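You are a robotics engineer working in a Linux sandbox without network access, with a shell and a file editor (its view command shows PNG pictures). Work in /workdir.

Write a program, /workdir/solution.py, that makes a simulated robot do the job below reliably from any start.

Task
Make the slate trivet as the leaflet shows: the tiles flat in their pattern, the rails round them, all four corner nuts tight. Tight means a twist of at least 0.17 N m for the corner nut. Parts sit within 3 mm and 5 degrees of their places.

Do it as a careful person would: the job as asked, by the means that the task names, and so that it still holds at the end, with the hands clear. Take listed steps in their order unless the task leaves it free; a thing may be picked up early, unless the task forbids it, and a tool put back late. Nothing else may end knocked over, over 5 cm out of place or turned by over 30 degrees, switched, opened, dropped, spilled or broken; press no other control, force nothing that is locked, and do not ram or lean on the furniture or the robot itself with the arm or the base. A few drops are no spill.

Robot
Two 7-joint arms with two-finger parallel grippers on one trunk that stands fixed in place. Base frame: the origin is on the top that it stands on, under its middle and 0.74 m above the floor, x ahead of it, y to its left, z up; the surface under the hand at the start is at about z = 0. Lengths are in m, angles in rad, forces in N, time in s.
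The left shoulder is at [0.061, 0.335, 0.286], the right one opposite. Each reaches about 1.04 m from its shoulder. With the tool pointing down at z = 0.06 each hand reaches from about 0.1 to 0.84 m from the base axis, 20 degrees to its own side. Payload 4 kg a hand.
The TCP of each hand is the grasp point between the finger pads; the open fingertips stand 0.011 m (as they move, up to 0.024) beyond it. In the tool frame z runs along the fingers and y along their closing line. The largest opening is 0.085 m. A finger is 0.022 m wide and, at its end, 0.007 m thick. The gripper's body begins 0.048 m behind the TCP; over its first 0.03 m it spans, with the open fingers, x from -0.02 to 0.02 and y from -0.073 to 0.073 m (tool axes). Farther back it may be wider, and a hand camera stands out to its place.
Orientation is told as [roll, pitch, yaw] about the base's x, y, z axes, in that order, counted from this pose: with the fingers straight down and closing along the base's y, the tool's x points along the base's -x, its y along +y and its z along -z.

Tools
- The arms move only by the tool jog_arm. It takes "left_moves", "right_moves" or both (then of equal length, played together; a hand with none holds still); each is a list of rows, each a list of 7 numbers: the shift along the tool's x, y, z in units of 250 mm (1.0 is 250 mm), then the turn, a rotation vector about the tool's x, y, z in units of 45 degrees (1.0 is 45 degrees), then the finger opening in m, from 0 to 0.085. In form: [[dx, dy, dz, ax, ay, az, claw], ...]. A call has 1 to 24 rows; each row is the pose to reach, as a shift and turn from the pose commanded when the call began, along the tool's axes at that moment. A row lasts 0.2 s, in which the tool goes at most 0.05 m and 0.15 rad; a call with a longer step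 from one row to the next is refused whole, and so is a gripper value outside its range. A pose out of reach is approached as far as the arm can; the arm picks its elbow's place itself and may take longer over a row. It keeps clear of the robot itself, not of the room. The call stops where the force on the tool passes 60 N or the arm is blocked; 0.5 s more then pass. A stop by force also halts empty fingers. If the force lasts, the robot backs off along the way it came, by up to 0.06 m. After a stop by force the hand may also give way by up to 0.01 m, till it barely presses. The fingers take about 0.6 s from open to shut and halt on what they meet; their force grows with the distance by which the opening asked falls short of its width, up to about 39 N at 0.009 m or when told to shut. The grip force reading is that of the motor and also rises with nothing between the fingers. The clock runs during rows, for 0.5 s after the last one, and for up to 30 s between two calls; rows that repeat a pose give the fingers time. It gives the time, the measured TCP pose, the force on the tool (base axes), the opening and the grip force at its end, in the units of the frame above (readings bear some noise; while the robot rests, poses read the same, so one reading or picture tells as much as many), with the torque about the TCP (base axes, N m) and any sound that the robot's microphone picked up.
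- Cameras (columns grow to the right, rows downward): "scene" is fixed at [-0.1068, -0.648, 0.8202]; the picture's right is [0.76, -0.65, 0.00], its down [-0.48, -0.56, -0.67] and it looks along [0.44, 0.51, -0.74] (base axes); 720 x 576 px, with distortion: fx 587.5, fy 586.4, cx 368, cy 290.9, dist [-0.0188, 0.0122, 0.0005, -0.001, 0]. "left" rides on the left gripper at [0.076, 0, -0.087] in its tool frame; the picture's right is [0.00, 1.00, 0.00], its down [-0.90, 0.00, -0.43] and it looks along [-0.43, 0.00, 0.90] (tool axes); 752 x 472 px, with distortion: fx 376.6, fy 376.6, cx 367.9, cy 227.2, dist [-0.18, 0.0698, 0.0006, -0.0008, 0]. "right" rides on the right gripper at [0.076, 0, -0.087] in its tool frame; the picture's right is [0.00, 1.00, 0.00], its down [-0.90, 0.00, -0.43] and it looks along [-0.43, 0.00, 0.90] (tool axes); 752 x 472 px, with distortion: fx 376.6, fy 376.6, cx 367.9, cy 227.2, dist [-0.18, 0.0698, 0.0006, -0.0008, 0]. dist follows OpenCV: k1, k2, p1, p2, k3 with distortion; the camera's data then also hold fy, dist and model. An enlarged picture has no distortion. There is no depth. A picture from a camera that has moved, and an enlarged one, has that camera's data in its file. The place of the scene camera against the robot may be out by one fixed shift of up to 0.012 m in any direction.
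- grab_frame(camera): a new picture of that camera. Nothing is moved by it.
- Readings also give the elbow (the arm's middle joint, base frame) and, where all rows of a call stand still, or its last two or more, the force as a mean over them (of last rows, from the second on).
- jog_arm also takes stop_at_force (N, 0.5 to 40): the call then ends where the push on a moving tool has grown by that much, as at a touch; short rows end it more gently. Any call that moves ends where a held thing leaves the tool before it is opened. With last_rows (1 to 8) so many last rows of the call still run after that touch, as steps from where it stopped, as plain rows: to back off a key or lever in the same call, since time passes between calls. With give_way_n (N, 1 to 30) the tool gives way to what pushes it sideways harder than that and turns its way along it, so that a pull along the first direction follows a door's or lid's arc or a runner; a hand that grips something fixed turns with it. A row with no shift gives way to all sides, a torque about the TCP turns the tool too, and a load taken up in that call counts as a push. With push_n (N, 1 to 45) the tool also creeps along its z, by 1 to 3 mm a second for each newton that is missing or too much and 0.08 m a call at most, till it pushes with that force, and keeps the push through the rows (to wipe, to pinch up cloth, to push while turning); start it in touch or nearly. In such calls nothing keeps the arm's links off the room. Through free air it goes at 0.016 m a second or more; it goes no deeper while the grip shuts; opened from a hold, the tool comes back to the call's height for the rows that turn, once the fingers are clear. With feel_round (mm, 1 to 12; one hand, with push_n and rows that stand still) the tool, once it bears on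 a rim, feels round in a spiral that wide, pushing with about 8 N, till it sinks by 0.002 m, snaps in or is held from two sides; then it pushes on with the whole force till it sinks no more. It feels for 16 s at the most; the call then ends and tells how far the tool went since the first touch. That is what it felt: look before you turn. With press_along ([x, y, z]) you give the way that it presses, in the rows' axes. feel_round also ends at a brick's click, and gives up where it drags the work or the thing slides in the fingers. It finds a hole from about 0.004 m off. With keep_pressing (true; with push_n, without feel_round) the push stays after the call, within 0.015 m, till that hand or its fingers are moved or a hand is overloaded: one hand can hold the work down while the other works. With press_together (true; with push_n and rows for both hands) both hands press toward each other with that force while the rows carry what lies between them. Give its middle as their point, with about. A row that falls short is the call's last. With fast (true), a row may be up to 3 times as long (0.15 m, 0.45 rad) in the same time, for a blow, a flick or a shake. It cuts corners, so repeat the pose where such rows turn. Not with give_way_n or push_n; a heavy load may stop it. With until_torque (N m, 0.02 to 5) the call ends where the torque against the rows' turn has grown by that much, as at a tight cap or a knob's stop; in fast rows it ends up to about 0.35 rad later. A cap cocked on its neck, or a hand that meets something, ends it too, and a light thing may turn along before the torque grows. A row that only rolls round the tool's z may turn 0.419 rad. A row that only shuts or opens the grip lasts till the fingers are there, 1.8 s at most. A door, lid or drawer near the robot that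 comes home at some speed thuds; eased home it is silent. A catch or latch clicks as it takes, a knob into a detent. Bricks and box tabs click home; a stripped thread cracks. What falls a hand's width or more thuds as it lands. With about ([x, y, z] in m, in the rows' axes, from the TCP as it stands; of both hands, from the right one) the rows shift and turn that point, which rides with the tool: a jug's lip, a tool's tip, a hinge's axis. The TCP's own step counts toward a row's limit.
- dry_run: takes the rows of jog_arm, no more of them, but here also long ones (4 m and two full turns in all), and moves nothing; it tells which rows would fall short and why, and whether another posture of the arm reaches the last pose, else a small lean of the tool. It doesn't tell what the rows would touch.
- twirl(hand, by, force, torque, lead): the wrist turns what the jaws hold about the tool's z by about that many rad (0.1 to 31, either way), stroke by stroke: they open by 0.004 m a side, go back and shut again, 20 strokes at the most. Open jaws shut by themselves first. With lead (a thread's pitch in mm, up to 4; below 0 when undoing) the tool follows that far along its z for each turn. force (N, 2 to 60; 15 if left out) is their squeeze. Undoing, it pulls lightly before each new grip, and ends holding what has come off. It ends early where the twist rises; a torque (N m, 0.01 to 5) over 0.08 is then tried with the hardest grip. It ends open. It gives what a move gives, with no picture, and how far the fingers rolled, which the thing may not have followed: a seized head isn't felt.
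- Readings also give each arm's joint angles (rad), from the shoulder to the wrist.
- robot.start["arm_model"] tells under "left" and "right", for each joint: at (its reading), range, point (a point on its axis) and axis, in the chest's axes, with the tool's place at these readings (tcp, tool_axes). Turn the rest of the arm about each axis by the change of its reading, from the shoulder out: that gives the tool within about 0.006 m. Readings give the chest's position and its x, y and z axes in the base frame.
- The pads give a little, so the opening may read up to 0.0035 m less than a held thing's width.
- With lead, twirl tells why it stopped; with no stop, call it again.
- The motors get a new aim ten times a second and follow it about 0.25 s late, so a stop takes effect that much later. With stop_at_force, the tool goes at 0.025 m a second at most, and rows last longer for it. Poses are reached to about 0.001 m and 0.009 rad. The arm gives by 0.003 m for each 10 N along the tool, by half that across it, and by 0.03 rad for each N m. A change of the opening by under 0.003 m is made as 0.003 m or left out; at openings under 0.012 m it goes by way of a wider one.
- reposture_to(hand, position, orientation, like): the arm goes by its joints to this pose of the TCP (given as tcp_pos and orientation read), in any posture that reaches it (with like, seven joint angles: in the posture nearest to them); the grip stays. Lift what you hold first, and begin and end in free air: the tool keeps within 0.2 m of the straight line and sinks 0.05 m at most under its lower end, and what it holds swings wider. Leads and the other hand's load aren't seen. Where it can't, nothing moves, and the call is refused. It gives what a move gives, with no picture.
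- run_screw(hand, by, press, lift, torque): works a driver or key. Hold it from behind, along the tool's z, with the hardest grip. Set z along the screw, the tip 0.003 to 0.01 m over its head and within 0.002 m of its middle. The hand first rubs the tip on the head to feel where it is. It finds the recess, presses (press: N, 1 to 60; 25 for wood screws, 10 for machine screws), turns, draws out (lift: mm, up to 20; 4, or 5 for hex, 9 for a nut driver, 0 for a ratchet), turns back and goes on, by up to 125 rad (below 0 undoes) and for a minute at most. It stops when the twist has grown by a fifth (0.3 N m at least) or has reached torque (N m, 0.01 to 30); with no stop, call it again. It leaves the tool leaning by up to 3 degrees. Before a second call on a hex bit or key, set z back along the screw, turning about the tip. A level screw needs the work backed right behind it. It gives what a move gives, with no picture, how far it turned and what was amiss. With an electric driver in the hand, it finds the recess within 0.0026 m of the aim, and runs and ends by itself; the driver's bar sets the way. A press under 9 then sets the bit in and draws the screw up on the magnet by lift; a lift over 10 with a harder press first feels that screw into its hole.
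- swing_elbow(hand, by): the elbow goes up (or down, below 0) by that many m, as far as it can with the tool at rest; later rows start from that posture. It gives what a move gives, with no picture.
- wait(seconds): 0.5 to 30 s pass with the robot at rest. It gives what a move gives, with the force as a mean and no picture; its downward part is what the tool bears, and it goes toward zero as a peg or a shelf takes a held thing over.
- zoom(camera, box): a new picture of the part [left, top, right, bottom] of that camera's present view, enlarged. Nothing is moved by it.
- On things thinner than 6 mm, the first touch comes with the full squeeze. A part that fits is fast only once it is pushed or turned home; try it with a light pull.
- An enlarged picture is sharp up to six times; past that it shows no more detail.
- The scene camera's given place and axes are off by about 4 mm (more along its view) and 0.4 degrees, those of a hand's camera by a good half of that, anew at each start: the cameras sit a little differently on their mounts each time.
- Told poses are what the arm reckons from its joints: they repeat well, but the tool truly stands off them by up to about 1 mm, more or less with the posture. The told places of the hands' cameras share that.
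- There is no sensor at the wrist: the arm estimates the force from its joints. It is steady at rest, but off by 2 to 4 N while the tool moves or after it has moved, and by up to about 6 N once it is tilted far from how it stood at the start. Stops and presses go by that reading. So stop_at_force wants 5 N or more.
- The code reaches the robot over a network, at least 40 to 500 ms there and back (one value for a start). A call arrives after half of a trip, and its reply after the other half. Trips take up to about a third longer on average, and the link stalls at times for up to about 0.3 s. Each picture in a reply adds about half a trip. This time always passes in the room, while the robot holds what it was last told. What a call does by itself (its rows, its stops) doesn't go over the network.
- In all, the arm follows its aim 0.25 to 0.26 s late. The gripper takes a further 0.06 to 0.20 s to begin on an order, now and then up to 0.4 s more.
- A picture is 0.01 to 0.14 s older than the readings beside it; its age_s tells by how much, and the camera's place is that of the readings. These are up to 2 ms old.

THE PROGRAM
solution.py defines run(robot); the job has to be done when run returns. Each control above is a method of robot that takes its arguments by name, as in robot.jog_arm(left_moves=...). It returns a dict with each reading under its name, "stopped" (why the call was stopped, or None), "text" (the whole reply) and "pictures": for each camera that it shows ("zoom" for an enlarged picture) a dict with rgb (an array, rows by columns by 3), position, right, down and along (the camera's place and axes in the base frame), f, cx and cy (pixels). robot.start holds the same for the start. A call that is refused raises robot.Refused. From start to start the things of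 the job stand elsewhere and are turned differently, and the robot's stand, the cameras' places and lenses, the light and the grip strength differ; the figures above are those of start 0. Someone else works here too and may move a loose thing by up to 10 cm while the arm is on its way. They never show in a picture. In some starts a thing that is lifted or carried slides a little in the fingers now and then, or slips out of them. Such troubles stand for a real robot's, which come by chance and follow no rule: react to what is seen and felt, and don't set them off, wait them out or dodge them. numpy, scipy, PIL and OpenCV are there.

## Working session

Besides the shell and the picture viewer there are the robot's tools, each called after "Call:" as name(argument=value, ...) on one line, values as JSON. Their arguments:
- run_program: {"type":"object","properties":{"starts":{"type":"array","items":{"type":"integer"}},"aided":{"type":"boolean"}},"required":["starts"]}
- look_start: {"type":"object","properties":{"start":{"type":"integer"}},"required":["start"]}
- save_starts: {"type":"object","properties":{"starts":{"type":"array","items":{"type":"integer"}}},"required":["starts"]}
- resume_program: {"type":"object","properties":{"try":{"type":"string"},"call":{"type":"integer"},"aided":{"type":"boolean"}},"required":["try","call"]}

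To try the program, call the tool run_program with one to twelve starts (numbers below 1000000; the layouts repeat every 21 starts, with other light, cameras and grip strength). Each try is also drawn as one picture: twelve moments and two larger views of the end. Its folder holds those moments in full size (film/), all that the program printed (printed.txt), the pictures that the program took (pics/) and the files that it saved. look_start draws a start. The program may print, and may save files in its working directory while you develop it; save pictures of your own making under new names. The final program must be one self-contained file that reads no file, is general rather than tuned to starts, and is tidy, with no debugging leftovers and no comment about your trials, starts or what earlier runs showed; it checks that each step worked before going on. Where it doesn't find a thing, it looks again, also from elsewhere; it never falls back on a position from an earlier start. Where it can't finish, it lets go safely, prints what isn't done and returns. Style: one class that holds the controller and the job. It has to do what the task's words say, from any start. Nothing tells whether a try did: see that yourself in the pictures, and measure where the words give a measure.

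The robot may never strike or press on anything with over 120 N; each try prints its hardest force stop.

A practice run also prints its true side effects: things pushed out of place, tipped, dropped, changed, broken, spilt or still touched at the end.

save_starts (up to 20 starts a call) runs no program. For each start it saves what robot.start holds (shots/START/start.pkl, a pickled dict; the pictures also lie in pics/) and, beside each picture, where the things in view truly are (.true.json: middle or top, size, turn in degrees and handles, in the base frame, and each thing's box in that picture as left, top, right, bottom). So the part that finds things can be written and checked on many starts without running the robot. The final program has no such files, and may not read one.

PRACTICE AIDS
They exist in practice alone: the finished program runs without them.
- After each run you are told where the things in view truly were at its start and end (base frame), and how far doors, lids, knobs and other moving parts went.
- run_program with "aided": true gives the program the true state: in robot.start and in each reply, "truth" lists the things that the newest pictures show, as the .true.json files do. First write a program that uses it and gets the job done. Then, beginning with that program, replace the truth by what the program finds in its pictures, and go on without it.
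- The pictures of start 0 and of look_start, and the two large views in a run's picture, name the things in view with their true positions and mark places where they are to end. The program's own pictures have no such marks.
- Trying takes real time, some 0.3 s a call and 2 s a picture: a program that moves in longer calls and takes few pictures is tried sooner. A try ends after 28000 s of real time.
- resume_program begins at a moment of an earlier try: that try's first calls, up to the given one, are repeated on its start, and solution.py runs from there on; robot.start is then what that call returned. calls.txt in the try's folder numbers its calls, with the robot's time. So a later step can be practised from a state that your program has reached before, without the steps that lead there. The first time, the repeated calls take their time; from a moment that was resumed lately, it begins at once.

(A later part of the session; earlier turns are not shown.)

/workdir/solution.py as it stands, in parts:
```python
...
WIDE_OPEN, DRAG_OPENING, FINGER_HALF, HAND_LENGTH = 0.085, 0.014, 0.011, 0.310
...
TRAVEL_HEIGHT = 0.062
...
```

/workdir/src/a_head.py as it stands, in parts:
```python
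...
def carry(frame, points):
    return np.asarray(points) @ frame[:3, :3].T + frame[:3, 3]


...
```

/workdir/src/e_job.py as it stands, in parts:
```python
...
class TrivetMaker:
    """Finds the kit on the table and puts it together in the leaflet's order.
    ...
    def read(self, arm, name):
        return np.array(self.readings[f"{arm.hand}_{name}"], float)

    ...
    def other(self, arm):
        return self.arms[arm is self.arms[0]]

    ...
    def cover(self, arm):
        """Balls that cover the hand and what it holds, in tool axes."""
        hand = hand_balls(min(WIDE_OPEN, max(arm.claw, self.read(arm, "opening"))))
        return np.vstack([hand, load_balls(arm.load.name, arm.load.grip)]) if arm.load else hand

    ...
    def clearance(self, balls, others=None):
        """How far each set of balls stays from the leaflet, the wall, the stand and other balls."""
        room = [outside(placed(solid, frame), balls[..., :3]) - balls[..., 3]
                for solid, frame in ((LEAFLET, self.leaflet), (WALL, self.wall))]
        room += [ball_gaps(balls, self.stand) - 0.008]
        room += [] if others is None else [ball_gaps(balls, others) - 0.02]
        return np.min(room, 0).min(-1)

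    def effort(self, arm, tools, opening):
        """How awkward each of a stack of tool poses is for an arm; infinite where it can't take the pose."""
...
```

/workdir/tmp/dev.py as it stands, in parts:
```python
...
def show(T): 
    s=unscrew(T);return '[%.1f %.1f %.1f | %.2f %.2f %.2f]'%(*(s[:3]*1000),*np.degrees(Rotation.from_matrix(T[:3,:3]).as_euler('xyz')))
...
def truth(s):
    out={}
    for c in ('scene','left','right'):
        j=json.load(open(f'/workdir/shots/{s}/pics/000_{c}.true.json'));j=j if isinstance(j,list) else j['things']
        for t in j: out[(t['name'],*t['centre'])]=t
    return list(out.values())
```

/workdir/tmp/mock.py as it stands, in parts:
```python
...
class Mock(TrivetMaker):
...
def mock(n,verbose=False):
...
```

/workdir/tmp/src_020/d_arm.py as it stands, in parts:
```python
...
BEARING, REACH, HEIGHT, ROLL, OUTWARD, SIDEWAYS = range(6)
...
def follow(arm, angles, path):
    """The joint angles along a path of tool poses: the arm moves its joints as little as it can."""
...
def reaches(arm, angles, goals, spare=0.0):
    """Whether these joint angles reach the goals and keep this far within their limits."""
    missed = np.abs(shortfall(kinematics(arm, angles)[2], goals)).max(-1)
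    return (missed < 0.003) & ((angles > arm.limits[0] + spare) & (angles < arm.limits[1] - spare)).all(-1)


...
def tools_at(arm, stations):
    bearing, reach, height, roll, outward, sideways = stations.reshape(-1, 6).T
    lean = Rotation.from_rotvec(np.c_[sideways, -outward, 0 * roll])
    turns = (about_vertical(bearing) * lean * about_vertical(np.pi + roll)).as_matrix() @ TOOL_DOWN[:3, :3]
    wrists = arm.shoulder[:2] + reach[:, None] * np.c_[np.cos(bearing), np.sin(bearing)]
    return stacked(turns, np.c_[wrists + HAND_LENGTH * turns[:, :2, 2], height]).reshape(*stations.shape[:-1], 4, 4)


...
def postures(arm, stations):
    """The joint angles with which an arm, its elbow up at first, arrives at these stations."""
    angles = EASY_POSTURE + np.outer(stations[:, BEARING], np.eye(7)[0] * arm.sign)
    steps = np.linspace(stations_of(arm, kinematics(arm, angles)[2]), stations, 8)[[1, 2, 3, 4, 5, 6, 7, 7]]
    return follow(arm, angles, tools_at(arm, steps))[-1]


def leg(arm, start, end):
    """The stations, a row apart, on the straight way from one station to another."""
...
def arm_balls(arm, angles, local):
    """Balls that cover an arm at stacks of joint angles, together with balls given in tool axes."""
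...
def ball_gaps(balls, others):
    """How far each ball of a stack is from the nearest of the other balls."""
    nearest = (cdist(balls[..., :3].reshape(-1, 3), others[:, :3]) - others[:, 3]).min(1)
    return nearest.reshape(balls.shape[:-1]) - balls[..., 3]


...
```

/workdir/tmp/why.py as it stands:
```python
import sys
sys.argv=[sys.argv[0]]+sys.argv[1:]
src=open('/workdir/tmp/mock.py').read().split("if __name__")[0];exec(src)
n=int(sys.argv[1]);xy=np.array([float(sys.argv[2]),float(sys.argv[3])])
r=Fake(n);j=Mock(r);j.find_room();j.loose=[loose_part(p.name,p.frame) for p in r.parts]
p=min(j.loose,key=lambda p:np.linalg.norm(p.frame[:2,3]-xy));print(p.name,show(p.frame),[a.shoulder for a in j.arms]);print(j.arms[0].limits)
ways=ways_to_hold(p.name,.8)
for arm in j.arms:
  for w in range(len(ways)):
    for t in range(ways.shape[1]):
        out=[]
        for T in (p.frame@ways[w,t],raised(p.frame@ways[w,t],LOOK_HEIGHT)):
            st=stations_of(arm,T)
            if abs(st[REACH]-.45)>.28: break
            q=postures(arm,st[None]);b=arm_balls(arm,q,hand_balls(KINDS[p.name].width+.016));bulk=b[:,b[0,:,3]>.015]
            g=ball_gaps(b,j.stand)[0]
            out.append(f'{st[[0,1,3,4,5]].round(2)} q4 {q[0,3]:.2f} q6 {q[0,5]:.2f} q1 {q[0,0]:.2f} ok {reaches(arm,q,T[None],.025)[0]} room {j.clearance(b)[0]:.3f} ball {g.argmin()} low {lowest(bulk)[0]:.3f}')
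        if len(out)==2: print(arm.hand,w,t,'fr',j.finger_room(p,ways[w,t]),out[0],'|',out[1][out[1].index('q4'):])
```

```bash
cd /workdir; python tmp/why.py 15 0.092 0.015 | cut -c1-220; python - <<'E'
exec(open('/workdir/tmp/dev.py').read())
import numpy as np
for n in list(range(20))+[21,22,26,28,36,39]:
    for t in truth(n):
        c=np.array(t['centre'][:2])
        if np.linalg.norm(c)<.17 or min(np.linalg.norm(c-(.061,s*.335)) for s in (1,-1))<.17 or min(np.linalg.norm(c-(.061,s*.335)) for s in (1,-1))>.72: print(n,t['name'],c,round(t['yaw']))
E
```

```text
beige tile [91.8 15.2 0.0 | 0.00 0.00 -84.00] [array([0.0598, 0.3299, 0.2859]), array([ 0.0598, -0.3301,  0.2859])]
[[-2.9543 -2.0991 -2.9543  0.2849 -2.9543 -1.942  -2.9543]
 [ 2.9543  2.0991  2.9543  2.5107  2.9543  1.942   2.9543]]
left 0 0 fr 0.008 [-1.48  0.31 -0.77 -0.    0.  ] q4 2.30 q6 0.27 q1 1.39 ok True room -0.033 ball 33 low 0.039 | q4 2.24 q6 0.52 q1 1.32 ok True room -0.026 ball 31 low 0.109
left 1 0 fr 0.008 [-1.27  0.26 -0.98  0.14 -0.21] q4 2.46 q6 -0.04 q1 1.00 ok True room -0.040 ball 31 low 0.040 | q4 2.39 q6 0.26 q1 0.86 ok True room -0.023 ball 31 low 0.110
left 2 0 fr 0.008 [-1.63  0.37 -0.62 -0.2   0.15] q4 2.11 q6 0.60 q1 1.60 ok True room -0.047 ball 11 low 0.040 | q4 2.06 q6 0.81 q1 1.57 ok True room -0.019 ball 33 low 0.110
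left 3 0 fr 0.008 [-1.    0.23 -1.26  0.16 -0.48] q4 2.56 q6 -0.29 q1 0.52 ok False room -0.009 ball 31 low 0.038 | q4 2.51 q6 0.03 q1 0.33 ok False room -0.010 ball 17 low 0.108
left 4 0 fr 0.008 [-1.73  0.44 -0.52 -0.43  0.25] q4 1.90 q6 0.91 q1 1.74 ok True room -0.060 ball 27 low 0.038 | q4 1.87 q6 1.08 q1 1.72 ok True room -0.026 ball 25 low 0.108
left 5 0 fr 0.008 [-0.65  0.22 -1.6  -0.02 -0.8 ] q4 2.58 q6 -0.34 q1 0.06 ok False room -0.003 ball 17 low 0.030 | q4 2.59 q6 -0.14 q1 -0.05 ok False room -0.010 ball 17 low 0.100
left 6 0 fr 0.008 [-1.81  0.5  -0.44 -0.72  0.34] q4 1.65 q6 1.26 q1 1.83 ok True room -0.058 ball 25 low 0.015 | q4 1.66 q6 1.39 q1 1.82 ok True room -0.047 ball 25 low 0.085
left 7 0 fr 0.008 [-1.48  0.31  2.37 -0.    0.  ] q4 2.31 q6 0.34 q1 1.78 ok True room -0.030 ball 11 low 0.039 | q4 2.26 q6 0.57 q1 1.94 ok True room -0.010 ball 22 low 0.109
left 8 0 fr 0.008 [-1.63  0.37  2.52 -0.2   0.15] q4 2.13 q6 0.65 q1 2.11 ok True room -0.047 ball 11 low 0.040 | q4 2.08 q6 0.82 q1 2.16 ok True room -0.014 ball 8 low 0.110
left 9 0 fr 0.008 [-1.27  0.26  2.16  0.14 -0.21] q4 2.45 q6 -0.13 q1 0.86 ok True room -0.007 ball 11 low 0.040 | q4 2.41 q6 0.39 q1 1.45 ok True room -0.009 ball 20 low 0.110
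left 10 0 fr 0.008 [-1.73  0.44  2.62 -0.43  0.25] q4 1.92 q6 0.93 q1 2.23 ok True room -0.066 ball 7 low 0.038 | q4 1.90 q6 1.07 q1 2.26 ok True room -0.072 ball 7 low 0.108
left 11 0 fr 0.008 [-1.    0.23  1.89  0.16 -0.48] q4 2.56 q6 -0.67 q1 0.24 ok False room -0.003 ball 20 low 0.038 | q4 2.53 q6 0.38 q1 0.81 ok False room -0.010 ball 20 low 0.108
left 12 0 fr 0.008 [-1.81  0.5   2.7  -0.72  0.34] q4 1.67 q6 1.26 q1 2.29 ok True room -0.058 ball 26 low 0.030 | q4 1.68 q6 1.36 q1 2.30 ok True room -0.047 ball 26 low 0.100
left 13 0 fr 0.008 [-0.65  0.22  1.54 -0.02 -0.8 ] q4 2.59 q6 0.63 q1 0.42 ok False room -0.003 ball 20 low 0.015 | q4 2.60 q6 0.56 q1 0.36 ok False room -0.010 ball 20 low 0.085
right 0 0 fr 0.008 [ 1.49  0.35  2.54 -0.    0.  ] q4 2.16 q6 0.46 q1 1.13 ok True room -0.033 ball 33 low 0.039 | q4 2.11 q6 0.66 q1 1.02 ok True room -0.026 ball 31 low 0.109
right 1 0 fr 0.008 [ 1.39  0.42  2.65 -0.22  0.12] q4 1.94 q6 0.79 q1 0.92 ok True room -0.040 ball 31 low 0.040 | q4 1.89 q6 0.94 q1 0.88 ok True room -0.023 ball 31 low 0.110
right 2 0 fr 0.008 [ 1.65  0.29  2.38  0.18 -0.17] q4 2.39 q6 -0.02 q1 1.90 ok True room -0.047 ball 11 low 0.040 | q4 2.31 q6 0.40 q1 1.39 ok True room -0.019 ball 33 low 0.110
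right 3 0 fr 0.008 [ 1.31  0.49  2.72 -0.46  0.21] q4 1.71 q6 1.09 q1 0.86 ok True room -0.009 ball 31 low 0.038 | q4 1.68 q6 1.22 q1 0.84 ok True room -0.010 ball 17 low 0.108
right 4 0 fr 0.008 [ 1.87  0.24  2.17  0.28 -0.41] q4 2.57 q6 -0.67 q1 2.64 ok False room -0.060 ball 27 low 0.038 | q4 2.50 q6 0.31 q1 2.05 ok False room -0.026 ball 25 low 0.108
right 5 0 fr 0.008 [ 1.26  0.56  2.78 -0.75  0.29] q4 1.42 q6 1.43 q1 0.85 ok True room -0.003 ball 17 low 0.030 | q4 1.43 q6 1.53 q1 0.84 ok True room -0.010 ball 17 low 0.100
right 6 0 fr 0.008 [ 2.18  0.21  1.86  0.23 -0.77] q4 2.61 q6 0.67 q1 2.60 ok False room -0.062 ball 23 low 0.020 | q4 2.65 q6 0.66 q1 2.44 ok False room -0.047 ball 25 low 0.085
right 7 0 fr 0.008 [ 1.49  0.35 -0.6  -0.    0.  ] q4 2.18 q6 0.35 q1 1.57 ok True room -0.030 ball 11 low 0.039 | q4 2.13 q6 0.58 q1 1.60 ok True room -0.010 ball 22 low 0.109
right 8 0 fr 0.008 [ 1.65  0.29 -0.76  0.18 -0.17] q4 2.38 q6 -0.01 q1 1.87 ok True room -0.047 ball 11 low 0.040 | q4 2.33 q6 0.27 q1 1.95 ok True room -0.013 ball 22 low 0.110
right 9 0 fr 0.008 [ 1.39  0.42 -0.5  -0.22  0.12] q4 1.96 q6 0.71 q1 1.41 ok True room -0.007 ball 11 low 0.040 | q4 1.92 q6 0.90 q1 1.42 ok True room -0.009 ball 20 low 0.110
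right 10 0 fr 0.008 [ 1.87  0.24 -0.98  0.28 -0.41] q4 2.56 q6 -0.36 q1 2.32 ok False room -0.060 ball 28 low 0.038 | q4 2.52 q6 -0.06 q1 2.52 ok False room -0.026 ball 26 low 0.108
right 11 0 fr 0.008 [ 1.31  0.49 -0.42 -0.46  0.21] q4 1.73 q6 1.04 q1 1.31 ok True room -0.003 ball 20 low 0.038 | q4 1.70 q6 1.20 q1 1.32 ok True room -0.010 ball 20 low 0.108
right 12 0 fr 0.008 [ 2.18  0.21 -1.29  0.23 -0.77] q4 2.65 q6 -0.61 q1 2.79 ok False room -0.058 ball 26 low 0.030 | q4 2.67 q6 -0.42 q1 2.93 ok False room -0.047 ball 26 low 0.100
right 13 0 fr 0.008 [ 1.26  0.56 -0.37 -0.75  0.29] q4 1.44 q6 1.41 q1 1.24 ok True room -0.003 ball 20 low 0.015 | q4 1.45 q6 1.53 q1 1.25 ok True room -0.010 ball 20 low 0.085
0 orange square tile [0.147 0.231] -135
0 green square tile [ 0.219 -0.29 ] -108
0 beige corner tile [ 0.156 -0.393] 171
1 long rail [ 0.132 -0.043] 107
1 black end tile [ 0.171 -0.318] -11
2 long rail [0.094 0.025] 90
2 green square tile [0.166 0.035] -100
2 black end tile [ 0.029 -0.131] 20
3 orange square tile [0.15  0.288] 77
3 black end tile [ 0.135 -0.217] 112
4 green square tile [0.095 0.017] -82
4 black end tile [ 0.152 -0.422] 28
5 short rail [ 0.999 -0.02 ] 97
5 orange square tile [ 0.931 -0.168] -172
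5 beige corner tile [0.152 0.07 ] 18
5 beige corner tile [0.038 0.108] 42
5 grey end tile [0.772 0.097] -163
5 grey end tile [ 0.836 -0.061] -32
6 orange square tile [ 0.169 -0.283] 92
6 grey end tile [0.177 0.23 ] 20
7 long rail [ 0.214 -0.349] -46
7 orange square tile [-0.023 -0.105] 88
7 green square tile [0.14  0.209] 108
7 black end tile [ 0.785 -0.486] -83
7 grey end tile [0.025 0.167] -72
7 grey end tile [0.099 0.03 ] 42
8 beige corner tile [ 0.142 -0.203] 61
8 grey end tile [0.161 0.413] 92
9 beige corner tile [ 0.185 -0.416] 108
10 beige corner tile [ 0.173 -0.291] -118
10 grey end tile [0.17  0.384] 140
11 green square tile [0.138 0.185] -101
11 grey end tile [ 0.151 -0.049] 43
11 black end tile [ 0.929 -0.26 ] 148
12 green square tile [0.225 0.329] 150
13 orange square tile [ 0.066 -0.073] -43
13 beige corner tile [0.214 0.277] -40
13 grey end tile [0.065 0.228] -48
14 long rail [ 0.104 -0.018] 101
14 orange square tile [0.095 0.214] -19
15 orange square tile [0.741 0.032] -148
15 green square tile [ 0.147 -0.324] -87
15 green square tile [0.779 0.165] -27
15 beige corner tile [0.102 0.007] -84
15 beige corner tile [0.943 0.005] 8
15 grey end tile [ 0.85  -0.106] 24
16 green square tile [0.02  0.117] -80
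16 black end tile [ 0.161 -0.424] 69
17 long rail [0.16  0.025] 81
18 long rail [ 0.223 -0.312] 149
18 short rail [ 0.834 -0.179] 148
18 green square tile [ 0.822 -0.467] 170
19 grey end tile [0.16  0.311] -98
21 orange square tile [0.147 0.231] -135
21 green square tile [ 0.219 -0.29 ] -108
21 beige corner tile [ 0.156 -0.393] 171
22 long rail [ 0.132 -0.043] 107
26 short rail [ 0.999 -0.02 ] 97
26 orange square tile [ 0.931 -0.168] -172
26 beige corner tile [0.152 0.07 ] 18
26 beige corner tile [0.038 0.108] 42
26 grey end tile [0.772 0.097] -163
26 grey end tile [ 0.836 -0.06 ] -32
28 long rail [ 0.214 -0.349] -46
28 orange square tile [-0.023 -0.105] 88
28 green square tile [0.14  0.209] 108
28 black end tile [ 0.785 -0.486] -83
28 grey end tile [0.025 0.167] -72
28 grey end tile [0.099 0.03 ] 42
36 orange square tile [0.741 0.032] -148
36 green square tile [ 0.147 -0.324] -87
36 green square tile [0.779 0.164] -27
36 beige corner tile [0.102 0.007] -84
36 beige corner tile [0.943 0.005] 8
36 grey end tile [ 0.85  -0.106] 24
39 long rail [ 0.223 -0.312] 149
39 short rail [ 0.834 -0.179] 148
39 green square tile [ 0.822 -0.467] 170
```

```bash
cd /workdir; cat > tmp/why2.py <<'E'
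import sys
src=open('/workdir/tmp/mock.py').read().split("if __name__")[0];exec(src)
_route=TrivetMaker.route
def route(self,arm,end,others=None):
    r=_route(self,arm,end,others)
    if r is None:
        local,start,angles=self.cover(arm),self.station(arm),self.read(arm,'joint angles')
        lifted=np.array([start,end])
        for station,tool in zip(lifted,tools_at(arm,lifted)):
            station[HEIGHT]+=max(0,TRAVEL_HEIGHT-(carry(tool,local[:,:3])[:,2]-local[:,3]).min())
        corners=[start,lifted[0],lifted[1],end];path=tools_at(arm,np.vstack([start,*[leg(arm,a,b) for a,b in zip(corners,corners[1:])]]))
        q=follow(arm,angles,path);b=arm_balls(arm,q,local);room=self.clearance(b,others)
        print(' FAIL',arm.hand,'load',arm.load and arm.load.name,'others',others is not None,'\n  start',start.round(2),angles.round(2),'\n  canon',postures(arm,start[None])[0].round(2),'\n  end',end.round(2),q[-1].round(2),'\n  canon',postures(arm,end[None])[0].round(2),'reach',reaches(arm,q,path,-.01).mean().round(2),'room',room[[0,-1]].round(3),room.min().round(3),'canon room',self.clearance(arm_balls(arm,postures(arm,end[None]),local)))
    return r
Mock.route=route
for n in sys.argv[1:]: mock(int(n))
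E
python tmp/why2.py 1 2 4 14 15 | grep -v "pre-drag\|no hand" | cut -c1-200; python tmp/why2.py 13 | head -14;  python tmp/why2.py 5 | head -24
```

```text
 FAIL left load long rail others False 
  start [-1.37  0.43  0.03  0.09  0.    0.  ] [ 1.31  0.7  -0.08  1.91  0.1   0.54 -0.19] 
  canon [ 1.38  0.69  0.02  1.91 -0.02  0.53 -0.07] 
  end [-0.69  0.6   0.09 -0.93 -0.    0.  ] [ 0.59  0.9  -0.21  1.17  0.18  1.09  0.81] 
  canon [ 0.58  0.9  -0.22  1.17  0.19  1.09  0.81] reach 1.0 room [0.029 0.055] 0.016 canon room [0.055]
   86.3 s  the left hand has no clear way
  359.7 s  relay black tile
 1207.5 s  the trivet is finished
== start 1: clock 1208 cpu 11 calls 383 pics 92 repost 5 drags 8 minroom (0.005, 355)
 FAIL right load long rail others False 
  start [ 1.49  0.41  0.03  0.08  0.   -0.  ] [ 1.23  0.71 -0.36  1.98  0.46  0.53 -0.35] 
  canon [ 1.47  0.67 -0.02  1.99  0.03  0.48  0.06] 
  end [ 0.74  0.58  0.09  0.79 -0.    0.  ] [ 0.5   0.88 -0.46  1.29  0.4   1.05  0.51] 
  canon [ 0.64  0.84 -0.19  1.3   0.16  1.01  0.68] reach 1.0 room [0.009 0.06 ] -0.004 canon room [0.0604]
   83.1 s  the right hand has no clear way
 1163.2 s  the trivet is finished
== start 2: clock 1163 cpu 10 calls 372 pics 87 repost 8 drags 8 minroom (-0.006, 88)
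 FAIL right load green tile others False 
  start [ 1.1   0.41  0.03 -0.96 -0.29  0.41] [ 0.89  0.8  -0.31  1.97 -0.31  0.7  -0.73] 
  canon [ 1.07  0.77 -0.04  1.98 -0.56  0.77 -0.49] 
  end [ 0.55  0.54  0.09  0.19 -0.49 -0.1 ] [ 0.44  0.84 -0.2   1.47  0.22  1.35  0.04] 
  canon [ 0.55  0.83 -0.    1.47  0.1   1.34  0.15] reach 1.0 room [0.003 0.06 ] -0.007 canon room [0.0604]
  172.7 s  the right hand has no clear way
  348.2 s  relay black tile
 FAIL left load grey tile others False 
  start [-0.37  0.68  0.02  0.75  0.    0.  ] [ 0.44  1.17  0.24  0.79 -0.24  1.2  -0.65] 
  canon [ 0.43  1.17  0.19  0.79 -0.19  1.2  -0.67] 
  end [-1.1   0.71  0.09  1.06 -0.    0.  ] [ 1.14  1.24  0.21  0.41 -0.2   1.5  -1.01] 
  canon [ 1.15  1.24  0.26  0.41 -0.25  1.5  -1.  ] reach 1.0 room [0.007 0.06 ] -0.068 canon room [0.0604]
  427.5 s  the left hand has no clear way
 1030.3 s  relay nut
 1212.2 s  the trivet is finished
== start 4: clock 1212 cpu 16 calls 393 pics 93 repost 9 drags 8 minroom (-0.007, 176)
 FAIL left load long rail others False 
  start [-1.44  0.4   0.03  0.06 -0.   -0.  ] [ 1.33  0.67 -0.14  2.01  0.19  0.48 -0.24] 
  canon [ 1.44  0.66  0.01  2.01 -0.01  0.47 -0.04] 
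  end [-0.67  0.58  0.09 -0.86 -0.    0.  ] [ 0.55  0.86 -0.24  1.27  0.21  1.04  0.71] 
  canon [ 0.57  0.86 -0.2   1.27  0.18  1.03  0.74] reach 1.0 room [0.014 0.06 ] 0.001 canon room [0.0604]
   80.3 s  the left hand has no clear way
 1177.6 s  the trivet is finished
== start 14: clock 1178 cpu 10 calls 376 pics 89 repost 6 drags 8 minroom (-0.0, 84)
 FAIL right load None others False 
  start [ 0.01  0.48  0.37 -1.58  0.   -0.  ] [ 0.23  0.41  0.38  1.18 -0.15  1.59 -1.45] 
  canon [ 0.23  0.41  0.38  1.18 -0.15  1.59 -1.45] 
  end [-0.01  0.71  0.1  -1.04 -0.13  0.22] [ 0.02  1.23  0.16  0.43 -0.36  1.62 -0.99] 
  canon [ 0.02  1.24  0.16  0.43 -0.36  1.62 -0.99] reach 1.0 room [0.06  0.006] -0.019 canon room [0.006]
  243.2 s  the right hand has no clear way
  285.5 s  relay beige tile
  327.9 s  giving up: too much has gone wrong with this step
  329.7 s  not done: beige tile, black tile, black tile, grey tile, grey tile, short rail, short rail, nut, nut, nut, nut
== start 15: clock 330 cpu 14 calls 164 pics 53 repost 3 drags 8 minroom (0.005, 185)
 FAIL left load None others False 
  start [1.5  0.31 0.16 1.71 0.   0.  ] [-1.14  0.22  0.43  2.18 -0.13  0.77 -1.56] 
  canon [-1.14  0.22  0.43  2.18 -0.13  0.77 -1.56] 
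  end [-2.15  0.31  0.1   2.88 -0.77  0.21] [ 1.74  0.74 -0.55  2.32  0.48  1.08 -3.49] 
  canon [ 2.72  0.79  0.82  2.35 -0.2   0.96 -2.41] reach 0.75 room [ 0.06  -0.024] -0.051 canon room [0.0053]
  441.1 s  the left hand has no clear way
 FAIL left load None others False 
  start [1.5  0.31 0.16 1.71 0.   0.  ] [-1.14  0.22  0.43  2.18 -0.13  0.77 -1.56] 
  canon [-1.14  0.22  0.43  2.18 -0.13  0.77 -1.56] 
  end [-2.15  0.31  0.1   2.88 -0.77  0.21] [ 1.74  0.74 -0.55  2.32  0.48  1.08 -3.49] 
  canon [ 2.72  0.79  0.82  2.35 -0.2   0.96 -2.41] reach 0.75 room [ 0.06  -0.024] -0.051 canon room [0.0053]
  441.6 s  the left hand has no clear way
 FAIL left load None others False 
  start [1.5  0.31 0.16 1.71 0.   0.  ] [-1.14  0.22  0.43  2.18 -0.13  0.77 -1.56] 
  127.1 s  the right arm can't get out of the way
  128.1 s  the right arm can't get out of the way
  128.6 s  the right arm can't get out of the way
  129.1 s  the right arm can't get out of the way
  129.6 s  the right arm can't get out of the way
  130.1 s  the right arm can't get out of the way
  130.6 s  the right arm can't get out of the way
  131.1 s  the right arm can't get out of the way
  131.6 s  the right arm can't get out of the way
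  132.1 s  the right arm can't get out of the way
  132.6 s  the right arm can't get out of the way
  133.1 s  the right arm can't get out of the way
  133.6 s  the right arm can't get out of the way
  133.6 s  giving up: too much has gone wrong with this step
  135.4 s  not done: orange tile, orange tile, green tile, green tile, beige tile, beige tile, beige tile, beige tile, black tile, black tile, grey tile, grey tile, short rail, short rail, nut, nut, nut, nut
== start 5: clock 135 cpu 4 calls 57 pics 22 repost 3 drags 0 minroom (0.031, 124)
```

```bash
cd /workdir; cat > tmp/why3.py <<'E'
import sys
src=open('/workdir/tmp/mock.py').read().split("if __name__")[0];exec(src)
_mw=TrivetMaker.make_way
def make_way(self,arm,swept):
    try: return _mw(self,arm,swept)
    except RuntimeError:
        o=self.other(arm);here=self.station(arm)
        print('here',here.round(2),'other',self.station(o).round(2),o.load and o.load.name,'gap now',ball_gaps(self.balls(arm),swept).min(),'swept end',swept[-12:,:3].mean(0))
        parks=np.array([(bearing,reach,height,np.clip(here[ROLL],-2,2),0,0) for bearing in np.arange(-1.5,1.6,0.25) for reach in (0.28,0.4) for height in (0.15,0.27,0.38)])
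        balls=arm_balls(arm,postures(arm,parks),self.cover(arm));room=ball_gaps(balls,swept).min(-1);e=self.effort(arm,tools_at(arm,parks),WIDE_OPEN)
        for p,r,x in zip(parks,room,e):
            if np.isfinite(x): print(p[:3],round(r,3),round(x,1))
        print(show(self.board),show(self.leaflet),show(self.wall))
        raise SystemExit
Mock.make_way=make_way
for n in sys.argv[1:]: mock(int(n),True)
E
python tmp/why3.py 5 | cut -c1-200
```

```text
  103.4 s  long rail laid, 0.0 mm and 0.0 degrees off
  127.1 s  long rail laid, 0.0 mm and 0.0 degrees off
here [ 1.5   0.28  0.27 -2.    0.   -0.  ] other [-0.78  0.66  0.12  0.68  0.   -0.  ] None gap now -0.052970187287292074 swept end [ 0.1913 -0.1008  0.18  ]
[0.25 0.28 0.27] 0.007 0.0
[0.25 0.28 0.38] 0.024 1.8
[0.25 0.4  0.27] -0.021 0.0
[0.25 0.4  0.38] -0.007 0.0
[0.5  0.28 0.15] -0.053 4.5
[0.5  0.28 0.27] -0.053 0.0
[0.5  0.28 0.38] -0.035 3.1
[0.5  0.4  0.15] -0.079 0.0
[0.5  0.4  0.27] -0.077 0.0
[0.5  0.4  0.38] -0.058 0.0
[0.75 0.28 0.15] -0.1 0.0
[0.75 0.28 0.27] -0.1 0.0
[0.75 0.28 0.38] -0.06 4.0
[0.75 0.4  0.15] -0.085 0.0
[0.75 0.4  0.27] -0.081 0.0
[0.75 0.4  0.38] -0.078 0.0
[1.   0.28 0.15] -0.091 0.0
[1.   0.28 0.27] -0.092 0.0
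[1.   0.28 0.38] -0.066 4.4
[1.   0.4  0.15] -0.083 0.0
[1.   0.4  0.27] -0.084 0.0
[1.   0.4  0.38] -0.087 0.0
[1.25 0.28 0.15] -0.09 0.0
[1.25 0.28 0.27] -0.094 0.0
[1.25 0.28 0.38] -0.073 4.4
[1.25 0.4  0.15] -0.094 0.0
[1.25 0.4  0.27] -0.093 0.0
[1.25 0.4  0.38] -0.085 0.0
[1.5  0.28 0.15] -0.049 4.6
[1.5  0.28 0.27] -0.053 0.0
[1.5  0.28 0.38] -0.059 4.0
[1.5  0.4  0.15] -0.044 6.4
[1.5  0.4  0.27] -0.08 0.6
[1.5  0.4  0.38] -0.082 0.0
[490.8 -49.6 20.0 | 0.00 0.00 174.58] [492.7 -184.5 0.0 | 0.00 0.00 179.51] [494.1 -440.5 0.0 | 0.00 0.00 -179.69]
```

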